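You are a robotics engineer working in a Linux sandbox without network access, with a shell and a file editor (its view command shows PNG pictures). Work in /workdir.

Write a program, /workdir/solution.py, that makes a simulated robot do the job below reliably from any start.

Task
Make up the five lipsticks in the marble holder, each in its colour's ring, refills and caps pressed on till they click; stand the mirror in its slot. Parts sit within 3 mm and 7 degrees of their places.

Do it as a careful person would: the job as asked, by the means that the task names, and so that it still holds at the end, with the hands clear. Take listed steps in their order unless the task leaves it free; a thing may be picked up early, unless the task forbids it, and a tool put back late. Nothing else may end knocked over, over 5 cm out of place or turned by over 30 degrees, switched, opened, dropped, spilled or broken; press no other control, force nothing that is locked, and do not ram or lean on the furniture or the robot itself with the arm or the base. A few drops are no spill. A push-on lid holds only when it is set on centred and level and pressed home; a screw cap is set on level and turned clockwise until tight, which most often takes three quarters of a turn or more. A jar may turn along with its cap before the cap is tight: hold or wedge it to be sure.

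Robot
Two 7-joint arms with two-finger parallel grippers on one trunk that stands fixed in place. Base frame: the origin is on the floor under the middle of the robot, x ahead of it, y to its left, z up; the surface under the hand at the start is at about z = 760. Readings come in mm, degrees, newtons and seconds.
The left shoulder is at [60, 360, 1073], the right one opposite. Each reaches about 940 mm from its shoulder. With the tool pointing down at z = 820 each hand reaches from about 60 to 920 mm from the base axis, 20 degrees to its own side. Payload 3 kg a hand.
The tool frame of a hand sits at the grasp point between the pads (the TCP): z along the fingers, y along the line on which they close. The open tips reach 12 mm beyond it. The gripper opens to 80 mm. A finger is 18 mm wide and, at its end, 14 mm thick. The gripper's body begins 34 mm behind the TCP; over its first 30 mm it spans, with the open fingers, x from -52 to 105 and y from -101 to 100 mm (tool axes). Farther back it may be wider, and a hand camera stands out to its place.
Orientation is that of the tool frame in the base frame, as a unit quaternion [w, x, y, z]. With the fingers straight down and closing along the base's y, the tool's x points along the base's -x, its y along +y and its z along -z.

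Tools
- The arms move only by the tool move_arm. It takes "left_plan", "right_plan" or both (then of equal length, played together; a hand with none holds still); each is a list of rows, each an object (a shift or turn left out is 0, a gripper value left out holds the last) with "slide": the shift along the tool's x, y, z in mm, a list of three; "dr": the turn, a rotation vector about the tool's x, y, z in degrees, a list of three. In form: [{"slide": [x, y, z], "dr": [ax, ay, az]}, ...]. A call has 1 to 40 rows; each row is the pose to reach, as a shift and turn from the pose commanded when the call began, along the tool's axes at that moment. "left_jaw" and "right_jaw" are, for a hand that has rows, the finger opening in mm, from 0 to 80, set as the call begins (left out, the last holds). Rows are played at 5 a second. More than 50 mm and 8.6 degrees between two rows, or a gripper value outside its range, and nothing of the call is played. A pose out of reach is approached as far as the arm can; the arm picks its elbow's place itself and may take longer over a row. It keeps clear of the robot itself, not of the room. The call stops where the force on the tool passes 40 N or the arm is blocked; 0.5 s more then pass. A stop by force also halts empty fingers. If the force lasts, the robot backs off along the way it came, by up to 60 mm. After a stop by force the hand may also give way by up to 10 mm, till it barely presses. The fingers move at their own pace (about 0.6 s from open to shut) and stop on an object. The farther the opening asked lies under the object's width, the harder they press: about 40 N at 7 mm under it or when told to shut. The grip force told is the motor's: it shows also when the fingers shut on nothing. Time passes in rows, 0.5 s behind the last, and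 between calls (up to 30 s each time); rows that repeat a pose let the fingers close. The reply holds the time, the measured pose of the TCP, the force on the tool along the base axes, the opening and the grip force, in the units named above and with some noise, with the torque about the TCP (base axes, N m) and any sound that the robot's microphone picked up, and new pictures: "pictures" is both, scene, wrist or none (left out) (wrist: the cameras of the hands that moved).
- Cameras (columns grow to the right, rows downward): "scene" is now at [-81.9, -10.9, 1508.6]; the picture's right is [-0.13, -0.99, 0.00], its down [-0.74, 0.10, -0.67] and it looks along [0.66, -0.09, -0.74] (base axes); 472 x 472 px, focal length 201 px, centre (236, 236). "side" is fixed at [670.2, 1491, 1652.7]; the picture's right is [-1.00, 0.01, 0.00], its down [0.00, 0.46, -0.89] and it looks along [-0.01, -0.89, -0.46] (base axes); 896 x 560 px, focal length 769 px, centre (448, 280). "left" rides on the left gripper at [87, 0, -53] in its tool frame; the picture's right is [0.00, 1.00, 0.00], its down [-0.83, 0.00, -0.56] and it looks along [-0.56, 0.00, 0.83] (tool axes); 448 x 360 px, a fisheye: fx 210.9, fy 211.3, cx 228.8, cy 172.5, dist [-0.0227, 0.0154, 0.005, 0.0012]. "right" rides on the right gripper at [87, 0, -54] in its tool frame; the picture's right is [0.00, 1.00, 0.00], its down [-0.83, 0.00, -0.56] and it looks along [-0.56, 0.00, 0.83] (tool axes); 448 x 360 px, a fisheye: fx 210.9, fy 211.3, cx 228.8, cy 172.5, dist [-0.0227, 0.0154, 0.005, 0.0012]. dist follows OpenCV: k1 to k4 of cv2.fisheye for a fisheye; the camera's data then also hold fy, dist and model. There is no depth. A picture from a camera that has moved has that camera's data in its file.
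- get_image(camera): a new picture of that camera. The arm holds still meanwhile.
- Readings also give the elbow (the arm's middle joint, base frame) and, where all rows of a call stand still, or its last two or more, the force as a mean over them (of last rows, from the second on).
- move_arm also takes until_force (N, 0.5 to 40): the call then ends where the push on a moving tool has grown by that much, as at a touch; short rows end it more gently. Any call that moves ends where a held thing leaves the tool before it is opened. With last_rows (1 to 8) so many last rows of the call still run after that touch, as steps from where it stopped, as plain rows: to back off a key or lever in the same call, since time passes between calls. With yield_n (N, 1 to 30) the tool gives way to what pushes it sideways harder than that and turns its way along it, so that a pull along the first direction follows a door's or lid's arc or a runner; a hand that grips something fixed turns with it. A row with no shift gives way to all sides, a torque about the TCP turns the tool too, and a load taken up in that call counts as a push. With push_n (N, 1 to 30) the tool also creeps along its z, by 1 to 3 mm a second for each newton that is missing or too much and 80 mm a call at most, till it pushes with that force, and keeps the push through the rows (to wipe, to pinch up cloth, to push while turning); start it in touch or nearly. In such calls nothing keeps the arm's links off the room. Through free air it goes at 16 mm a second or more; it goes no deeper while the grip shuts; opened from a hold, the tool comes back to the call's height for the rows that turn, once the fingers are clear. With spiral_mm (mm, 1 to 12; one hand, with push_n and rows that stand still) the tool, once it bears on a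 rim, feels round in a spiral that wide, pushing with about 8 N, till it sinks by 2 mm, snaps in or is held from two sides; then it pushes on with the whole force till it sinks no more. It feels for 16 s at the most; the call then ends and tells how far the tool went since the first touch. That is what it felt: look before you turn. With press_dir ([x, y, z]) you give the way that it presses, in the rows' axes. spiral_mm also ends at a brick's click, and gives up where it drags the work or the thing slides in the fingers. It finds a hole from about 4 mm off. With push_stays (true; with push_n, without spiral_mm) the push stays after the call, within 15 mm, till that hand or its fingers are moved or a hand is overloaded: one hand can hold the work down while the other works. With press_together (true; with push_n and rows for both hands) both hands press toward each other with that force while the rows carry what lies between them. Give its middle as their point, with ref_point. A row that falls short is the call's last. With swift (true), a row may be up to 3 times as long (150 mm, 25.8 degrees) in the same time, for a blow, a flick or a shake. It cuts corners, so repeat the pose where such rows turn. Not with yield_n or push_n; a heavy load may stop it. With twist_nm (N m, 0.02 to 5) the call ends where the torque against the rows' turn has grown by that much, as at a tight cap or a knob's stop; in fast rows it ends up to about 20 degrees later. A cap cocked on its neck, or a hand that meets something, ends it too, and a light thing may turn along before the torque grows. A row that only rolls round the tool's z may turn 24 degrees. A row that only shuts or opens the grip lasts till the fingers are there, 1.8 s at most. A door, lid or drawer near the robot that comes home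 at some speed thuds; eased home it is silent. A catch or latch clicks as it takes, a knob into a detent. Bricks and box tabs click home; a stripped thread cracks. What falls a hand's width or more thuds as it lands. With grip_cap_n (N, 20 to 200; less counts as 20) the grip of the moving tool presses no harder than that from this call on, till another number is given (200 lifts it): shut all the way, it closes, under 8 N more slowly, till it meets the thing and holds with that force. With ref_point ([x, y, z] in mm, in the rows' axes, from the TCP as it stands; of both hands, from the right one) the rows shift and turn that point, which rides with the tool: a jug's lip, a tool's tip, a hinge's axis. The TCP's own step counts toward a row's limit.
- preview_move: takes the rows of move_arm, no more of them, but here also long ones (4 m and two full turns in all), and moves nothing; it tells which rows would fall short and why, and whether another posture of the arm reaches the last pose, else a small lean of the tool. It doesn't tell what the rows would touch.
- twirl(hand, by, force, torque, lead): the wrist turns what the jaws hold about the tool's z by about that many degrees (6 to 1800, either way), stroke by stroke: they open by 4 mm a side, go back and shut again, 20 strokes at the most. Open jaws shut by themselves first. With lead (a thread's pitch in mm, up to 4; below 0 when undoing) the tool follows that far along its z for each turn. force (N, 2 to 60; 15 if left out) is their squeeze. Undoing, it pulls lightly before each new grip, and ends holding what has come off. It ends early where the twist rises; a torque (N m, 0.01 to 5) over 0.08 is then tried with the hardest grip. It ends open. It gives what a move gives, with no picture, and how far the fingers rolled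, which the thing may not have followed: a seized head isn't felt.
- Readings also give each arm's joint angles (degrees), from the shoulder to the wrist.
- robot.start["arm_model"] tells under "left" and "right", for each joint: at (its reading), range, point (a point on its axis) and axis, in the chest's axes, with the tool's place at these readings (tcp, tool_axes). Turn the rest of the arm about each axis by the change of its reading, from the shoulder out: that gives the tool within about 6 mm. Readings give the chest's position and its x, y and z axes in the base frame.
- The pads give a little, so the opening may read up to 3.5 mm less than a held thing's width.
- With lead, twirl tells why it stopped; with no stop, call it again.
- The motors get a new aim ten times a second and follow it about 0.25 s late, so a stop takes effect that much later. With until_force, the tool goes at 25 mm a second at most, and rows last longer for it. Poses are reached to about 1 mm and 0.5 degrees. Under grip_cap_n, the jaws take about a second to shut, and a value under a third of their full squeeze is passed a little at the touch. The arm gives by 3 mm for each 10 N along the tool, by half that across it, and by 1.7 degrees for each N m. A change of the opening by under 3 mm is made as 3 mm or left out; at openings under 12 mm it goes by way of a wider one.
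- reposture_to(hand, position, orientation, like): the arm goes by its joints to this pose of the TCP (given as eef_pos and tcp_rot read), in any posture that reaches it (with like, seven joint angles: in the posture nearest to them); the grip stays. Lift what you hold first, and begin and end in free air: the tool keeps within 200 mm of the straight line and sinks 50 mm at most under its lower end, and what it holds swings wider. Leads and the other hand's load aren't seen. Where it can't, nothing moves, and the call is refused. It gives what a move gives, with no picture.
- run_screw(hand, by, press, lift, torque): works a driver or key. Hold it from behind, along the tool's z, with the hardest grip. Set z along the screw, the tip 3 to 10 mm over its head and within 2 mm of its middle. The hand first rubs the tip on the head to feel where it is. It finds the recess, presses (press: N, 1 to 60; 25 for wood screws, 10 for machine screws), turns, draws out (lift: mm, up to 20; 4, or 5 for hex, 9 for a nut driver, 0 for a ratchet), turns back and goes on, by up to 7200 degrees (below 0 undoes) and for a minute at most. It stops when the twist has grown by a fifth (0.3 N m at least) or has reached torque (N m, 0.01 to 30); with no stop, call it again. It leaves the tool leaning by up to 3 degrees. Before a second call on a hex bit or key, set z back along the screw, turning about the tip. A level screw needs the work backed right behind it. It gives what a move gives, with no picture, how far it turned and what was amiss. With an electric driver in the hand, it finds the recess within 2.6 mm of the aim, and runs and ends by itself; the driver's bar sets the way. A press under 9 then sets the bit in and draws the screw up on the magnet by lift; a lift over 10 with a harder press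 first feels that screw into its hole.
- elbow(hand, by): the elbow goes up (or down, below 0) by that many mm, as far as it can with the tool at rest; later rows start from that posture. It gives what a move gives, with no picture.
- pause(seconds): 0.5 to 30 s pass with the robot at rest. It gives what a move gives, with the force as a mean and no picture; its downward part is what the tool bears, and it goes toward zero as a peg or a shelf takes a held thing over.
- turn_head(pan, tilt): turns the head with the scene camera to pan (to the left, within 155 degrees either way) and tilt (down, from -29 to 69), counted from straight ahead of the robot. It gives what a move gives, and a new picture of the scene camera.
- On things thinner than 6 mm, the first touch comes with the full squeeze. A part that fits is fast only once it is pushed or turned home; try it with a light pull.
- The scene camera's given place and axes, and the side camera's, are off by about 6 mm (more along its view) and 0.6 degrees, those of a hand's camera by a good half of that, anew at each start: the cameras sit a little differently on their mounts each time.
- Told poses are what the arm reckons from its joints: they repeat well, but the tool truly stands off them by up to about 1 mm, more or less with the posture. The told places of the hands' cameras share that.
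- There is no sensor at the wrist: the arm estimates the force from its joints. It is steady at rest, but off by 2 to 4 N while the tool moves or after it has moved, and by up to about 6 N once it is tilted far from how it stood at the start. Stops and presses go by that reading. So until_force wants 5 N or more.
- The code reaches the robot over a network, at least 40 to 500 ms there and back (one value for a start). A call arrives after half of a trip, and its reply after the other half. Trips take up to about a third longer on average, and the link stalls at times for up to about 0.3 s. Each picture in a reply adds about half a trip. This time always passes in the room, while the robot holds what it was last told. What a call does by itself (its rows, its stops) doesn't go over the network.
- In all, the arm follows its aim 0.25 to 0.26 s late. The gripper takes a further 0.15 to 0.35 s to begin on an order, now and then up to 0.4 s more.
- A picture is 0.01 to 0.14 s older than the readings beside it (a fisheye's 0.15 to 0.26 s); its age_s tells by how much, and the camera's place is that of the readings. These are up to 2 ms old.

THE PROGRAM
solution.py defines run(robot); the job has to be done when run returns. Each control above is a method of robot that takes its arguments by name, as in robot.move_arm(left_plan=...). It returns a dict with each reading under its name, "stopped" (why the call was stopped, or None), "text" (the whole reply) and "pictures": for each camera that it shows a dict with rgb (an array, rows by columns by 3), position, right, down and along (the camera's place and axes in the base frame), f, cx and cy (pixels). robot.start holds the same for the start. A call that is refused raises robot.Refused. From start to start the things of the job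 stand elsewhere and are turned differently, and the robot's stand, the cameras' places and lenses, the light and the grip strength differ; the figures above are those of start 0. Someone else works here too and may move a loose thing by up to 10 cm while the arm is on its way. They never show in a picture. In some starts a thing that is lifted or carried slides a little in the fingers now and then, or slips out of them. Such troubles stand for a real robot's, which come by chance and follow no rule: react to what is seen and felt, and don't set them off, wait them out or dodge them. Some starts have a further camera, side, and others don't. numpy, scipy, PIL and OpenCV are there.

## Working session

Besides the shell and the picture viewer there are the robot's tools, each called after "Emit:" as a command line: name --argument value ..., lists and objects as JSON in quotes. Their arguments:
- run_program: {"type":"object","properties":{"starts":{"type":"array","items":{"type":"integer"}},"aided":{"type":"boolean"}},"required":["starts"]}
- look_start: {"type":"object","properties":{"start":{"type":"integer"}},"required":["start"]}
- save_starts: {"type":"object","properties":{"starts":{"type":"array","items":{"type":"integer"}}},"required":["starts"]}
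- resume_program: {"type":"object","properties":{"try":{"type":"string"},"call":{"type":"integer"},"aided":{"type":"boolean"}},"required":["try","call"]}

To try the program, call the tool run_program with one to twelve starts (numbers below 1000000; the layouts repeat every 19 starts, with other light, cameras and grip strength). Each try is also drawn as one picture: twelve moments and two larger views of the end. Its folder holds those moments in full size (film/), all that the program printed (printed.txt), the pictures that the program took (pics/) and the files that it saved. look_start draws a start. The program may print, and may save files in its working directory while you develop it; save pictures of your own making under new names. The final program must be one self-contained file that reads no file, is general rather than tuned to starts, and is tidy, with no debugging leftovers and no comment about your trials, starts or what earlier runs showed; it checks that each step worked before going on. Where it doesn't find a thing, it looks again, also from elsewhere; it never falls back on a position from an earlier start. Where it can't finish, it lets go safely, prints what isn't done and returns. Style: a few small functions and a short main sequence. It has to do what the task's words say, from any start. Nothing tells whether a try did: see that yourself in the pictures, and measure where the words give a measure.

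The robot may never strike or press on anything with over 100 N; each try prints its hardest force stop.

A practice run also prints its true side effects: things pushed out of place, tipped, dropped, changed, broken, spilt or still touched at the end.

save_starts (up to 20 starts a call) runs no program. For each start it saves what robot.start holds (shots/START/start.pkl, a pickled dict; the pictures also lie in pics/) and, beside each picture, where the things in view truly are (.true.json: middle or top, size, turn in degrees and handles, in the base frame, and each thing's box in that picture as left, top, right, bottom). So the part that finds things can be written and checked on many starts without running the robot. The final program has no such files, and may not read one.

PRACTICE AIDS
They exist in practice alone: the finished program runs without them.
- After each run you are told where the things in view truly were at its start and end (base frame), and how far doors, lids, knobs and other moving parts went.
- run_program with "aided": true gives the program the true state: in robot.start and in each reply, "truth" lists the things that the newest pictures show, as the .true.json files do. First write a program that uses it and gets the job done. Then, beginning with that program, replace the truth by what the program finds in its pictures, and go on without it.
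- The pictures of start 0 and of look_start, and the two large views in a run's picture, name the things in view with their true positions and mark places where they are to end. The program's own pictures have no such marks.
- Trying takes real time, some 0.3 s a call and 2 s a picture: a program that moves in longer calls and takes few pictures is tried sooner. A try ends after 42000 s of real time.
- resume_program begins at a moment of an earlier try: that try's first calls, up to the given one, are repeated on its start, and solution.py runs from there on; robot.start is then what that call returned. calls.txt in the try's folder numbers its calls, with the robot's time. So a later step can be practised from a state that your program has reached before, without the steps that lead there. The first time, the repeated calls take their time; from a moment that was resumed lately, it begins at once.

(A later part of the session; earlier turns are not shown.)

```bash
cd /workdir && cat src/b_view.py src/c_holder.py
```

```text
# ---------------------------------------------------------------- pictures

MIDDLE = np.s_[40:220:3, 110:340:3]


class Eye:
    """What is learnt about one wrist camera: how it sits on its mount and how it sees white."""

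    def __init__(self):
        self.mount = np.zeros(6)
        self.white = None
        self.rays = None

    def pixel_rays(self, picture):
        if self.rays is None:
            rows, columns = np.indices(picture["rgb"].shape[:2])
            x, y = (columns - picture["cx"]) / picture["f"], (rows - picture["cy"]) / picture["fy"]
            angle = radius = np.hypot(x, y) + 1e-9
            for _ in range(8):
                angle = radius / fisheye_gain(angle, picture["dist"])
            self.rays = np.dstack([x * np.sin(angle) / radius, y * np.sin(angle) / radius, np.cos(angle)])
        return self.rays


def fisheye_gain(angle, k):
    a = angle * angle
    return 1 + a * (k[0] + a * (k[1] + a * (k[2] + a * k[3])))


class View:
    """One wrist picture: its camera, and maps from 0 to 1 of what each pixel looks like."""

    def __init__(self, picture, eye, opening):
        self.picture, self.eye, self.maps = picture, eye, {}
        self.aim(eye.mount)
        logs = np.log(cv2.GaussianBlur(picture["rgb"].astype(np.float32), (0, 0), 0.7) + 4)
        self.light = self.maps["light"] = logs.mean(2) - np.median(logs[MIDDLE])
        self.chroma = logs[..., [0, 2]] - logs[..., [1]]
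        self.white = np.median(self.chroma[MIDDLE], (0, 1)) - WOOD if eye.white is None else eye.white
        self.chroma -= self.white
        # Nil on marble, tray and wood alike, high on every paint and below nil on gold.
        self.tint = self.chroma[..., 0] + 0.6 * self.chroma[..., 1]
        self.tint -= np.median(self.tint[MIDDLE])
        self.valid = self.clear_of_hand(opening)
        self.free = self.valid.copy()

    def aim(self, mount):
        told = np.array([self.picture[k] for k in ("right", "down", "along")], float)
        self.origin = np.array(self.picture["position"], float) + mount[:3] @ told
        self.axes = turn(mount[3:]) @ told

    def clear_of_hand(self, opening):
        """The pixels that show neither the lens's rim nor the hand itself."""
        rays = self.eye.pixel_rays(self.picture)
        back, side, ahead = rays @ [0, 0.83, 0.56], abs(rays[..., 0]), rays @ [0, -0.56, 0.83]
        finger = (ahead < 0.9 * back) & (side * 78 > (opening / 2 - 4) * back) & (side * 78 < (opening / 2 + 34) * back)
        return ((rays[..., 2] > 0.48) & (ahead > 0.3 * back) & ~finger).astype(np.float32)

    def project(self, points):
        q = (points - self.origin) @ self.axes.T
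        radius = np.hypot(q[..., 0], q[..., 1]) + 1e-9
        angle = np.minimum(np.arctan2(radius, q[..., 2]), 1.5)
        scale = angle * fisheye_gain(angle, self.picture["dist"]) / radius
        return (self.picture["f"] * scale * q[..., 0] + self.picture["cx"],
                self.picture["fy"] * scale * q[..., 1] + self.picture["cy"])

    def sample(self, image, points):
        """The image's values where these points show; nil outside it."""
        x, y = (a.reshape(-1, a.shape[-1]).astype(np.float32) for a in self.project(points))
        return cv2.remap(image, x, y, cv2.INTER_LINEAR).reshape(points.shape[:-1] + image.shape[2:])

    def merit(self, points):
        """How much this view tells of things at these points; from straight above, upright walls look pale."""
        distance = np.linalg.norm(points - self.origin, axis=-1)
        slant = np.linalg.norm((points - self.origin)[..., :2], axis=-1) / distance
        return (200 / distance) ** 4 * (0.05 + ramp(slant, 0.25, 0.5))

    def looks(self, name):
        """The map for a paint's colour, for 'gold', 'grey' or 'light'."""
        if name not in self.maps:
            yellow = WOOD[1] - self.chroma[..., 1]
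            if name == "grey":
                found = ramp(yellow / WOOD[1], 0.2, 0.8) * ramp(abs(self.tint), 0.2, 0.1)
            elif name == "gold":
                found = ramp(yellow - 0.5 * self.tint, 0.04, 0.22) * ramp(self.tint, 0.2, 0.05)
            else:
                u, v = COLOURS[name]
                found = ramp(self.tint / (u + 0.6 * v), 0.12, 0.55) * ramp(abs(self.hue() - bearing((u, v))), 24, 13)
            self.maps[name] = cv2.morphologyEx(found.astype(np.float32), cv2.MORPH_CLOSE, np.ones((3, 3)))
        return self.maps[name]

    def blend(self, colour):
        """The map for what is neither this paint nor gold alone, but may be both, or a part's dark hollow."""
        if ("blend", colour) not in self.maps:
            hue = np.degrees(np.arctan2(self.chroma[..., 1], self.chroma[..., 0]))
            mixed = ramp(self.tint, 0.04, 0.12) * ramp(hue - bearing(COLOURS[colour]), 12, 2) * ramp(hue, -80, -65)
            self.maps["blend", colour] = np.maximum(mixed, ramp(-self.light, 0.7, 1.1))
        return self.maps["blend", colour]

    def hue(self):
        """The hue of the paint at or beside each pixel."""
        if "hue" not in self.maps:
            mean = cv2.GaussianBlur(self.chroma * np.maximum(self.tint, 0)[..., None] ** 3, (0, 0), 1.5)
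            self.maps["hue"] = np.degrees(np.arctan2(mean[..., 1], mean[..., 0]))
        return self.maps["hue"]


# ---------------------------------------------------------------- the holder

RINGS = np.array([[(i - 2) * RING_PITCH, RING_ROW, HOLDER_TOP] for i in range(5)])
CIRCLE = heading(np.arange(0, 360, 10.0))


def ring_score(view, colour, centres):
    """How well a ring of this colour shows around each of these centres, up to 1."""
    def circle(image, radius):
        return view.sample(image, centres[..., None, :] + radius * CIRCLE)
    paint = view.looks(colour) * view.valid
    return (circle(paint, 16.8) - circle(paint, 19.2)).mean(-1) / 2 + \
        (circle(paint, 15.7) - circle(paint, 21.5)).mean(-1) / 2


def search_holder(views):
    """The holder's pose anywhere in front of the robot, and how well its rings show there."""
    cells = grid(np.arange(280, 860, 2.0), np.arange(-340, 300, 2.0), [HOLDER_TOP])[:, :, 0]
    radius = np.linalg.norm(grid(*[np.arange(-24, 25, 2.0)] * 2), axis=-1)
    ring, around = abs(radius - 15.7) < 2.5, abs(radius - 22) < 2
    kernel = ring / ring.sum() - around / around.sum()
    maps = [np.max([cv2.filter2D(v.sample(v.looks(colour) * v.valid, cells), -1, kernel) for v in views], 0)
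            for colour in COLOURS]
    best = (-1, None)
    for angle in range(0, 360, 2):
        shifts = np.round(place([0, 0, angle], RINGS)[:, :2] / 2).astype(int)
        total = sum(np.roll(np.minimum(m, 0.6), -shift, (0, 1)) for m, shift in zip(maps, shifts)) / 3
        cell = np.unravel_index(total.argmax(), total.shape)
        best = max(best, (total[cell], [*cells[cell][:2], angle]), key=lambda b: b[0])
    return np.array(best[1]), best[0]


def sight_rings(view, holder, reach):
    """The rings that show in a view: their numbers and the points at which they seem to lie."""
    seen = {}
    for i, (colour, centre) in enumerate(zip(COLOURS, place(holder, RINGS))):
        if view.sample(view.valid, centre + 20 * CIRCLE).min() > 0.5:
            tries = centre + grid(*[np.arange(-reach, reach + 0.1, 1.5)] * 2, [0]).reshape(-1, 3)
            point, score = refine(lambda points: ring_score(view, colour, points * [1, 1, 0] + HOLDER_TOP * UP),
                                  tries[ring_score(view, colour, tries).argmax()], [0.8, 0.8, 1], 7, 30)
            if score > 0.35:
                seen[i] = at_height(point, HOLDER_TOP)
    return seen


def fit_holder(views, holder):
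    """Refine the holder's pose on as much of its rings as shows. Gives the pose and a score up to 1."""
    def rings(poses, radius):
        return np.moveaxis(place(poses, (RINGS[:, None] + radius * CIRCLE).reshape(-1, 3)).reshape(-1, 5, len(CIRCLE), 3), 1, 0)

    def score(poses, inner, outer):
        total = 0
        for view, weight in zip(views, weights):
            for colour, on, off, w in zip(COLOURS, rings(poses, inner), rings(poses, outer), weight):
                total = total + (view.sample(view.looks(colour), on) - view.sample(view.looks(colour), off)) @ w[0]
        return total / (np.sum(weights) + 10)
    for inner, outer, spread in ((15.7, 21.5, 2.5), (16.6, 19.4, 0.6)):
        weights = [view.sample(view.free, rings(holder, 15)) * view.sample(view.free, rings(holder, 21)) for view in views]
        holder, _ = refine(lambda poses: score(poses, inner, outer), holder, [spread, spread, spread / 2], 8, 30)
    return holder, score(holder[None], 15.7, 21.5)[0]


def parts_in_ring(view, colour, ring):
    """How many parts of a lipstick stand in a ring, from the paint and gold on the side that faces the camera."""
    facing = unit(at_level(view.origin - ring, 0))

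    def share(name, radius, low, high):
        skin = grid([radius], [-3, 0, 3], np.arange(low, high, 1.0)).reshape(-1, 3)
        return view.sample(view.looks(name), place([*ring[:2], bearing(facing)], skin)).mean()
    if share(colour, 6, 829, 838) > 0.35:
        return 3 if share(colour, 9, 812, 824) > share("gold", 9, 812, 824) else 2
    return int(share("gold", 8, 800, 830) + share(colour, 11, 792, 801) > 0.4)


def marble_white(views, holder):
    marble = place(holder, grid(np.arange(-105, 106, 5.0), [14, 18, 22], [HOLDER_TOP]).reshape(-1, 3))
    return np.median(np.vstack([v.white + v.sample(v.chroma, marble)[v.sample(v.valid, marble) > 0.9]
                                for v in views]), 0)


def calibrate(eye, views, holder):
    """Fit the camera's mount to rings seen from several sides. Gives the holder's pose and the misfit."""
    sights = [(view, i, np.array(view.project(point))) for view in views
              for i, point in sight_rings(view, holder, 9).items()]
    if len(sights) < 10:
        return holder, np.inf

    def errors(x):
        for view in views:
            view.aim(x[:6])
        rings = place(x[6:], RINGS)
        return np.concatenate([view.project(rings[i]) - pixel for view, i, pixel in sights]
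                              + [x[:6] / [15, 15, 15, 2, 2, 2]])
    fit = least_squares(errors, [*eye.mount, *holder], loss="soft_l1", f_scale=0.4)
    eye.mount = fit.x[:6]
    return fit.x[6:], np.sqrt(np.mean(errors(fit.x) ** 2))
```

Emit:
run_program --starts '[114,115,116,117,118,119,120]'

```text
start 114: the program ran to its end; ended at 2123 s after 875 calls; force stops 0; side effects: none; picture: runs/035_start114/film.png
truly, at the start (base frame, mm): lipstick holder middle [543.0, -139.0, 773.0], turned 148.0 degrees; red lipstick case middle [525.0, 207.0, 785.0], turned -147.0 degrees; pink lipstick case middle [666.0, -489.0, 780.0], turned -96.0 degrees; orange lipstick case middle [600.0, 182.0, 785.0], turned -158.0 degrees; purple lipstick case middle [511.0, -524.0, 785.0], turned 88.0 degrees; brown lipstick case middle [603.0, 236.0, 785.0], turned 25.0 degrees; two-sided mirror middle [596.0, -426.0, 807.0], turned -96.0 degrees; red lipstick refill middle [482.0, -519.0, 773.0], turned 40.0 degrees; pink lipstick refill middle [662.0, 277.0, 768.0], turned -9.0 degrees; orange lipstick refill middle [588.0, -322.0, 773.0], turned -61.0 degrees; purple lipstick refill middle [485.0, 238.0, 773.0], turned 2.0 degrees; brown lipstick refill middle [460.0, 178.0, 768.0], turned -159.0 degrees; red lipstick cap middle [579.0, 391.0, 771.0], turned -163.0 degrees; pink lipstick cap middle [479.0, -373.0, 776.0], turned 63.0 degrees; orange lipstick cap middle [649.0, 343.0, 771.0], turned 86.0 degrees; purple lipstick cap middle [584.0, -498.0, 776.0], turned -125.0 degrees
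truly, at the end (base frame, mm): lipstick holder middle [543.0, -139.0, 773.0], turned 148.0 degrees; red lipstick case middle [623.0, -177.0, 788.0], turned -139.0 degrees; pink lipstick case middle [586.0, -153.0, 788.0], turned 46.0 degrees; orange lipstick case middle [548.0, -131.0, 788.0], turned -179.0 degrees; purple lipstick case middle [511.0, -107.0, 788.0], turned -33.0 degrees; brown lipstick case middle [473.0, -83.0, 788.0], turned 3.0 degrees; two-sided mirror middle [527.0, -165.0, 810.0], turned -33.0 degrees; red lipstick refill middle [623.0, -177.0, 822.0], turned 51.0 degrees; pink lipstick refill middle [586.0, -153.0, 822.0], turned -146.0 degrees; orange lipstick refill middle [548.0, -131.0, 822.0], turned -150.0 degrees; purple lipstick refill middle [511.0, -107.0, 822.0], turned 165.0 degrees; brown lipstick refill middle [473.0, -83.0, 822.0], turned -136.0 degrees; red lipstick cap middle [623.0, -177.0, 825.0], turned -120.0 degrees; pink lipstick cap middle [586.0, -153.0, 825.0], turned -64.0 degrees; orange lipstick cap middle [548.0, -131.0, 825.0], turned -33.0 degrees; purple lipstick cap middle [511.0, -107.0, 825.0], turned 115.0 degrees
Trouble: the purple refill slipped.
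Trouble: the brown refill slipped.
The five lipsticks are made up and the mirror is in its slot.

start 115: the program ran to its end; ended at 1776 s after 757 calls; force stops 0; side effects: none; picture: runs/035_start115/film.png
truly, at the start (base frame, mm): lipstick holder middle [531.0, 23.0, 773.0], turned -91.0 degrees; red lipstick case middle [479.0, 478.0, 780.0], turned -147.0 degrees; pink lipstick case middle [492.0, -275.0, 785.0], turned -90.0 degrees; orange lipstick case middle [562.0, 322.0, 785.0], turned -132.0 degrees; purple lipstick case middle [615.0, -273.0, 780.0], turned 121.0 degrees; brown lipstick case middle [514.0, 427.0, 785.0], turned -82.0 degrees; two-sided mirror middle [547.0, -275.0, 807.0], turned -90.0 degrees; red lipstick refill middle [559.0, -169.0, 773.0], turned 159.0 degrees; pink lipstick refill middle [408.0, 236.0, 768.0], turned -174.0 degrees; orange lipstick refill middle [525.0, -382.0, 773.0], turned 84.0 degrees; purple lipstick refill middle [405.0, 469.0, 768.0], turned -124.0 degrees; brown lipstick refill middle [525.0, 196.0, 768.0], turned -90.0 degrees; red lipstick cap middle [459.0, 382.0, 776.0], turned 105.0 degrees; pink lipstick cap middle [425.0, -369.0, 776.0], turned 83.0 degrees; orange lipstick cap middle [584.0, 398.0, 776.0], turned 87.0 degrees; purple lipstick cap middle [444.0, -275.0, 776.0], turned -26.0 degrees
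truly, at the end (base frame, mm): lipstick holder middle [531.0, 23.0, 773.0], turned -91.0 degrees; red lipstick case middle [523.0, 111.0, 788.0], turned 127.0 degrees; pink lipstick case middle [522.0, 67.0, 788.0], turned -177.0 degrees; orange lipstick case middle [521.0, 23.0, 788.0], turned 145.0 degrees; purple lipstick case middle [521.0, -21.0, 788.0], turned -135.0 degrees; brown lipstick case middle [519.0, -64.0, 788.0], turned -162.0 degrees; two-sided mirror middle [562.0, 22.0, 810.0], turned -92.0 degrees; red lipstick refill middle [523.0, 111.0, 822.0], turned -169.0 degrees; pink lipstick refill middle [522.0, 67.0, 822.0], turned 167.0 degrees; orange lipstick refill middle [521.0, 23.0, 822.0], turned 170.0 degrees; purple lipstick refill middle [521.0, -21.0, 822.0], turned 166.0 degrees; brown lipstick refill middle [519.0, -64.0, 822.0], turned -79.0 degrees; red lipstick cap middle [523.0, 111.0, 825.0], turned -171.0 degrees; pink lipstick cap middle [522.0, 67.0, 825.0], turned -177.0 degrees; orange lipstick cap middle [521.0, 23.0, 825.0], turned 179.0 degrees; purple lipstick cap middle [521.0, -21.0, 825.0], turned -177.0 degrees
The five lipsticks are made up and the mirror is in its slot.

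start 116: the program ran to its end; ended at 1680 s after 746 calls; force stops 0; side effects: none; picture: runs/035_start116/film.png
truly, at the start (base frame, mm): lipstick holder middle [507.0, 46.0, 773.0], turned 164.0 degrees; red lipstick case middle [473.0, 158.0, 780.0], turned -27.0 degrees; pink lipstick case middle [410.0, -280.0, 780.0], turned -167.0 degrees; orange lipstick case middle [464.0, 351.0, 785.0], turned -172.0 degrees; purple lipstick case middle [501.0, -318.0, 785.0], turned 138.0 degrees; brown lipstick case middle [475.0, 302.0, 785.0], turned 40.0 degrees; two-sided mirror middle [568.0, -330.0, 807.0], turned -90.0 degrees; red lipstick refill middle [630.0, -208.0, 768.0], turned -35.0 degrees; pink lipstick refill middle [408.0, 402.0, 768.0], turned -114.0 degrees; orange lipstick refill middle [513.0, -364.0, 773.0], turned 95.0 degrees; purple lipstick refill middle [565.0, 378.0, 773.0], turned 130.0 degrees; brown lipstick refill middle [553.0, 159.0, 768.0], turned -10.0 degrees; red lipstick cap middle [515.0, 363.0, 776.0], turned -119.0 degrees; pink lipstick cap middle [465.0, -437.0, 776.0], turned -6.0 degrees; orange lipstick cap middle [401.0, 244.0, 771.0], turned 75.0 degrees; purple lipstick cap middle [448.0, -328.0, 776.0], turned -109.0 degrees
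truly, at the end (base frame, mm): lipstick holder middle [507.0, 46.0, 773.0], turned 164.0 degrees; red lipstick case middle [595.0, 31.0, 788.0], turned 88.0 degrees; pink lipstick case middle [553.0, 44.0, 788.0], turned -50.0 degrees; orange lipstick case middle [510.0, 55.0, 788.0], turned -179.0 degrees; purple lipstick case middle [467.0, 68.0, 788.0], turned -55.0 degrees; brown lipstick case middle [426.0, 80.0, 788.0], turned 85.0 degrees; two-sided mirror middle [499.0, 16.0, 810.0], turned -16.0 degrees; red lipstick refill middle [595.0, 31.0, 822.0], turned -116.0 degrees; orange lipstick refill middle [510.0, 55.0, 822.0], turned -95.0 degrees; purple lipstick refill middle [467.0, 68.0, 822.0], turned -115.0 degrees; brown lipstick refill middle [426.0, 80.0, 822.0], turned -94.0 degrees; red lipstick cap middle [595.0, 31.0, 825.0], turned -105.0 degrees; pink lipstick cap middle [553.0, 44.0, 825.0], turned 15.0 degrees; orange lipstick cap middle [510.0, 55.0, 825.0], turned -108.0 degrees; purple lipstick cap middle [467.0, 68.0, 825.0], turned -106.0 degrees; brown lipstick cap middle [426.0, 80.0, 825.0], turned -105.0 degrees
Trouble: no case shows.
Trouble: the left hand was stopped: stopped in row 11 (left hand): the held thing left the tool; the commanded pose is now the measured one.
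The five lipsticks are made up and the mirror is in its slot.

start 117: the program ran to its end; ended at 1922 s after 804 calls; force stops 0; side effects: none; picture: runs/035_start117/film.png
truly, at the start (base frame, mm): lipstick holder middle [482.0, -136.0, 773.0], turned 111.0 degrees; red lipstick case middle [574.0, 216.0, 785.0], turned -14.0 degrees; pink lipstick case middle [409.0, -527.0, 780.0], turned 139.0 degrees; orange lipstick case middle [515.0, 211.0, 785.0], turned -77.0 degrees; purple lipstick case middle [556.0, -540.0, 785.0], turned -90.0 degrees; brown lipstick case middle [495.0, 82.0, 785.0], turned 38.0 degrees; two-sided mirror middle [568.0, -430.0, 807.0], turned -90.0 degrees; red lipstick refill middle [541.0, -294.0, 768.0], turned -88.0 degrees; pink lipstick refill middle [582.0, 373.0, 768.0], turned 150.0 degrees; orange lipstick refill middle [456.0, -381.0, 773.0], turned 58.0 degrees; purple lipstick refill middle [409.0, 52.0, 768.0], turned 176.0 degrees; brown lipstick refill middle [408.0, 150.0, 768.0], turned -100.0 degrees; red lipstick cap middle [453.0, 241.0, 776.0], turned 137.0 degrees; pink lipstick cap middle [540.0, -382.0, 776.0], turned -92.0 degrees; orange lipstick cap middle [419.0, 328.0, 771.0], turned 16.0 degrees; purple lipstick cap middle [467.0, -425.0, 776.0], turned -52.0 degrees
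truly, at the end (base frame, mm): lipstick holder middle [482.0, -136.0, 773.0], turned 111.0 degrees; red lipstick case middle [523.0, -215.0, 788.0], turned -79.0 degrees; pink lipstick case middle [507.0, -174.0, 788.0], turned -102.0 degrees; orange lipstick case middle [491.0, -133.0, 788.0], turned -140.0 degrees; purple lipstick case middle [475.0, -91.0, 788.0], turned 6.0 degrees; brown lipstick case middle [460.0, -50.0, 788.0], turned 100.0 degrees; two-sided mirror middle [453.0, -147.0, 810.0], turned -69.0 degrees; red lipstick refill middle [523.0, -215.0, 822.0], turned -16.0 degrees; pink lipstick refill middle [507.0, -174.0, 822.0], turned -156.0 degrees; orange lipstick refill middle [491.0, -133.0, 822.0], turned -144.0 degrees; purple lipstick refill middle [475.0, -91.0, 822.0], turned -125.0 degrees; brown lipstick refill middle [460.0, -50.0, 822.0], turned -176.0 degrees; red lipstick cap middle [523.0, -215.0, 825.0], turned -160.0 degrees; pink lipstick cap middle [507.0, -174.0, 825.0], turned -160.0 degrees; orange lipstick cap middle [491.0, -133.0, 825.0], turned -177.0 degrees; purple lipstick cap middle [475.0, -91.0, 825.0], turned -148.0 degrees
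The five lipsticks are made up and the mirror is in its slot.

start 118: the program ran to its end; ended at 1909 s after 785 calls; force stops 0; side effects: none; picture: runs/035_start118/film.png
truly, at the start (base frame, mm): lipstick holder middle [588.0, -66.0, 773.0], turned 86.0 degrees; red lipstick case middle [596.0, 339.0, 785.0], turned -166.0 degrees; pink lipstick case middle [717.0, -247.0, 780.0], turned -1.0 degrees; orange lipstick case middle [650.0, 263.0, 785.0], turned 61.0 degrees; purple lipstick case middle [554.0, -359.0, 785.0], turned 12.0 degrees; brown lipstick case middle [572.0, 194.0, 785.0], turned 21.0 degrees; two-sided mirror middle [668.0, -380.0, 807.0], turned -90.0 degrees; red lipstick refill middle [497.0, -393.0, 768.0], turned 135.0 degrees; pink lipstick refill middle [511.0, 178.0, 768.0], turned -103.0 degrees; orange lipstick refill middle [498.0, -487.0, 768.0], turned 89.0 degrees; purple lipstick refill middle [653.0, 375.0, 768.0], turned 0.0 degrees; brown lipstick refill middle [737.0, 355.0, 768.0], turned -66.0 degrees; red lipstick cap middle [615.0, 198.0, 776.0], turned 162.0 degrees; pink lipstick cap middle [502.0, -452.0, 771.0], turned -4.0 degrees; orange lipstick cap middle [531.0, 95.0, 771.0], turned 167.0 degrees; purple lipstick cap middle [728.0, -425.0, 771.0], turned -95.0 degrees
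truly, at the end (base frame, mm): lipstick holder middle [588.0, -66.0, 773.0], turned 86.0 degrees; red lipstick case middle [592.0, -154.0, 788.0], turned 105.0 degrees; pink lipstick case middle [595.0, -110.0, 788.0], turned 75.0 degrees; orange lipstick case middle [598.0, -67.0, 788.0], turned -23.0 degrees; purple lipstick case middle [602.0, -22.0, 788.0], turned 101.0 degrees; brown lipstick case middle [605.0, 21.0, 788.0], turned -83.0 degrees; two-sided mirror middle [558.0, -64.0, 810.0], turned -94.0 degrees; red lipstick refill middle [592.0, -154.0, 822.0], turned 4.0 degrees; pink lipstick refill middle [595.0, -110.0, 822.0], turned 162.0 degrees; orange lipstick refill middle [598.0, -67.0, 822.0], turned 6.0 degrees; purple lipstick refill middle [602.0, -22.0, 822.0], turned -170.0 degrees; brown lipstick refill middle [605.0, 21.0, 822.0], turned 166.0 degrees; red lipstick cap middle [592.0, -154.0, 825.0], turned 175.0 degrees; pink lipstick cap middle [595.0, -110.0, 825.0], turned -155.0 degrees; orange lipstick cap middle [598.0, -67.0, 825.0], turned 161.0 degrees; purple lipstick cap middle [602.0, -22.0, 825.0], turned -147.0 degrees
Trouble: the red refill slipped.
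Trouble: the orange refill isn't where it was.
Trouble: the fingers missed the orange cap.
The five lipsticks are made up and the mirror is in its slot.

start 119: the program ran to its end; ended at 1731 s after 737 calls; force stops 0; side effects: none; picture: runs/035_start119/film.png
truly, at the start (base frame, mm): lipstick holder middle [460.0, -14.0, 773.0], turned 16.0 degrees; red lipstick case middle [467.0, 193.0, 785.0], turned -123.0 degrees; pink lipstick case middle [477.0, -241.0, 780.0], turned -162.0 degrees; orange lipstick case middle [416.0, 271.0, 785.0], turned 141.0 degrees; purple lipstick case middle [427.0, -285.0, 785.0], turned -84.0 degrees; brown lipstick case middle [459.0, 376.0, 780.0], turned 29.0 degrees; two-sided mirror middle [518.0, -380.0, 807.0], turned -90.0 degrees; red lipstick refill middle [433.0, -338.0, 773.0], turned 20.0 degrees; pink lipstick refill middle [499.0, 113.0, 773.0], turned 50.0 degrees; orange lipstick refill middle [399.0, -333.0, 773.0], turned -54.0 degrees; purple lipstick refill middle [570.0, 268.0, 768.0], turned -1.0 degrees; brown lipstick refill middle [427.0, 132.0, 773.0], turned 130.0 degrees; red lipstick cap middle [510.0, 291.0, 792.0], turned -90.0 degrees; pink lipstick cap middle [520.0, -454.0, 776.0], turned 135.0 degrees; orange lipstick cap middle [508.0, 148.0, 776.0], turned -161.0 degrees; purple lipstick cap middle [582.0, -457.0, 771.0], turned 83.0 degrees
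truly, at the end (base frame, mm): lipstick holder middle [460.0, -14.0, 773.0], turned 16.0 degrees; red lipstick case middle [379.0, -47.0, 788.0], turned 74.0 degrees; pink lipstick case middle [420.0, -35.0, 788.0], turned -142.0 degrees; orange lipstick case middle [463.0, -24.0, 788.0], turned 112.0 degrees; purple lipstick case middle [505.0, -11.0, 788.0], turned -176.0 degrees; brown lipstick case middle [548.0, 0.0, 788.0], turned -125.0 degrees; two-sided mirror middle [451.0, 15.0, 810.0], turned -164.0 degrees; red lipstick refill middle [379.0, -47.0, 822.0], turned 118.0 degrees; pink lipstick refill middle [420.0, -35.0, 822.0], turned 160.0 degrees; orange lipstick refill middle [463.0, -24.0, 822.0], turned 95.0 degrees; purple lipstick refill middle [505.0, -11.0, 822.0], turned 118.0 degrees; brown lipstick refill middle [548.0, 0.0, 822.0], turned 116.0 degrees; red lipstick cap middle [379.0, -47.0, 825.0], turned -153.0 degrees; pink lipstick cap middle [420.0, -35.0, 825.0], turned 105.0 degrees; orange lipstick cap middle [463.0, -24.0, 825.0], turned 14.0 degrees; purple lipstick cap middle [505.0, -11.0, 825.0], turned 105.0 degrees
The five lipsticks are made up and the mirror is in its slot.

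start 120: the program ran to its end; ended at 2277 s after 1026 calls; force stops 0; side effects: none; picture: runs/035_start120/film.png
truly, at the start (base frame, mm): lipstick holder middle [584.0, -103.0, 773.0], turned -73.0 degrees; red lipstick case middle [659.0, 330.0, 780.0], turned -137.0 degrees; pink lipstick case middle [643.0, -328.0, 785.0], turned 59.0 degrees; orange lipstick case middle [522.0, 146.0, 785.0], turned 175.0 degrees; purple lipstick case middle [638.0, -475.0, 785.0], turned -28.0 degrees; brown lipstick case middle [513.0, 211.0, 785.0], turned -19.0 degrees; two-sided mirror middle [639.0, -405.0, 807.0], turned -83.0 degrees; red lipstick refill middle [455.0, -508.0, 768.0], turned 163.0 degrees; pink lipstick refill middle [592.0, 69.0, 773.0], turned 51.0 degrees; orange lipstick refill middle [576.0, -304.0, 773.0], turned -83.0 degrees; purple lipstick refill middle [616.0, 211.0, 773.0], turned 44.0 degrees; brown lipstick refill middle [501.0, 57.0, 773.0], turned -89.0 degrees; red lipstick cap middle [666.0, 114.0, 771.0], turned -80.0 degrees; pink lipstick cap middle [520.0, -383.0, 776.0], turned -7.0 degrees; orange lipstick cap middle [563.0, 118.0, 776.0], turned 136.0 degrees; purple lipstick cap middle [571.0, -409.0, 776.0], turned -62.0 degrees
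truly, at the end (base frame, mm): lipstick holder middle [584.0, -103.0, 773.0], turned -73.0 degrees; red lipstick case middle [550.0, -22.0, 788.0], turned 159.0 degrees; pink lipstick case middle [562.0, -64.0, 788.0], turned 53.0 degrees; orange lipstick case middle [575.0, -106.0, 788.0], turned 109.0 degrees; purple lipstick case middle [588.0, -147.0, 788.0], turned 51.0 degrees; brown lipstick case middle [601.0, -190.0, 788.0], turned 180.0 degrees; two-sided mirror middle [614.0, -94.0, 810.0], turned -74.0 degrees; red lipstick refill middle [550.0, -22.0, 822.0], turned -156.0 degrees; pink lipstick refill middle [562.0, -64.0, 822.0], turned -132.0 degrees; orange lipstick refill middle [575.0, -106.0, 822.0], turned -154.0 degrees; purple lipstick refill middle [588.0, -147.0, 822.0], turned -177.0 degrees; brown lipstick refill middle [601.0, -190.0, 822.0], turned -29.0 degrees; red lipstick cap middle [550.0, -22.0, 825.0], turned -165.0 degrees; pink lipstick cap middle [562.0, -64.0, 825.0], turned -113.0 degrees; orange lipstick cap middle [575.0, -106.0, 825.0], turned -165.0 degrees; purple lipstick cap middle [588.0, -147.0, 825.0], turned -146.0 degrees
Trouble: the brown refill doesn't go in.
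Trouble: there is no room for the fingers at the orange refill.
The five lipsticks are made up and the mirror is in its slot.
```

```bash
cd /workdir; ls runs/035_start120; ls runs/035_start120/pics | tail -4; cat > t_end.py <<'EOF'
import sys,glob,cv2,numpy as np
ims=[]
for r in sys.argv[1:]:
    f=sorted(glob.glob(f'runs/{r}/pics/*.png'),key=lambda s:int(s.split('/')[-1].split('_')[0]))[-1]
    im=cv2.imread(f)[10:290,84:374].copy(); cv2.putText(im,r[4:],(5,20),0,.6,(0,255,255),2); ims.append(im)
while len(ims)%4: ims.append(0*ims[0])
cv2.imwrite('v/a.png',np.vstack([np.hstack(ims[i:i+4]) for i in range(0,len(ims),4)]))
EOF
python3 t_end.py 035_start1{14,15,16,17,18,19,20}
```

```text
calls.txt
film
film.png
pics
printed.txt
solution.py
964_right.json
964_right.png
965_right.json
965_right.png
```

View /workdir/v/a.png

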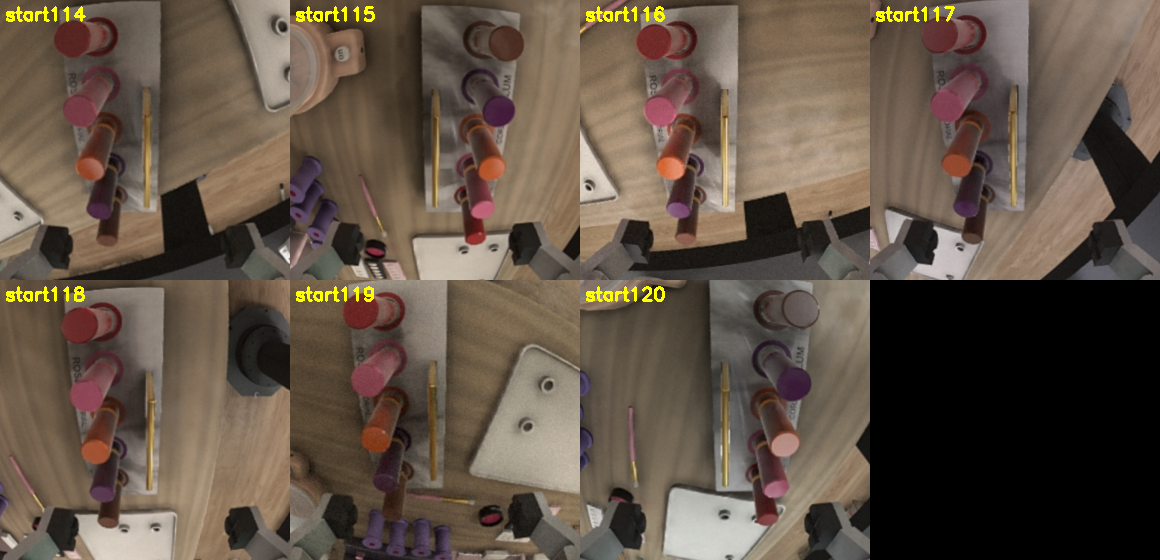

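```bash
cd /workdir && cmp solution.py final_v2.py && echo same && wc -l solution.py && python3 -m py_compile solution.py && echo compiled && ls
```

```text
same
2004 solution.py
compiled
__pycache__
build.sh
col.py
collect.py
data
dev_restore.py
dev_tail.py
ed.py
final.py
final_v1.py
final_v2.py
geo.py
harness.py
lg.sh
lg2.py
lg3.py
lib0.py
mk_surveys.py
mos.py
pics
run.sh
runs
sheet.py
shots
sol.py
solution.py
src
src_old1
src_old2
src_old3
src_old4
src_old5
src_old6
src_old7
start0
sv.py
t_all.py
t_cal.py
t_carry.py
t_case.py
t_choose.py
t_clear.py
t_drops.py
t_dump.py
t_edge.py
t_end.py
t_f.py
t_flat.py
t_flip.py
t_gap.py
t_giver.py
t_giver2.py
t_gold.py
t_hand.py
t_hard.py
t_held.py
t_hm.py
t_hm2.py
t_hm3.py
t_hm4.py
t_hs.py
t_hull.py
t_lowpush.py
t_m4.py
t_map.py
t_map2.py
t_map3.py
t_mask.py
t_mem.py
t_met.py
t_mir.py
t_mir2.py
t_over.py
t_parts.py
t_pics.py
t_plan.py
t_push.py
t_pushstat.py
t_refit.py
t_resnap.py
t_scene.py
t_show.py
t_sight.py
t_snap.py
t_snap2.py
t_stack.py
t_stands.py
t_stats.py
t_stuck.py
t_taps.py
t_taps2.py
t_taps3.py
t_tray.py
t_tw.py
t_wide.py
t_x.py
tmp_main.py
truth.py
v
```

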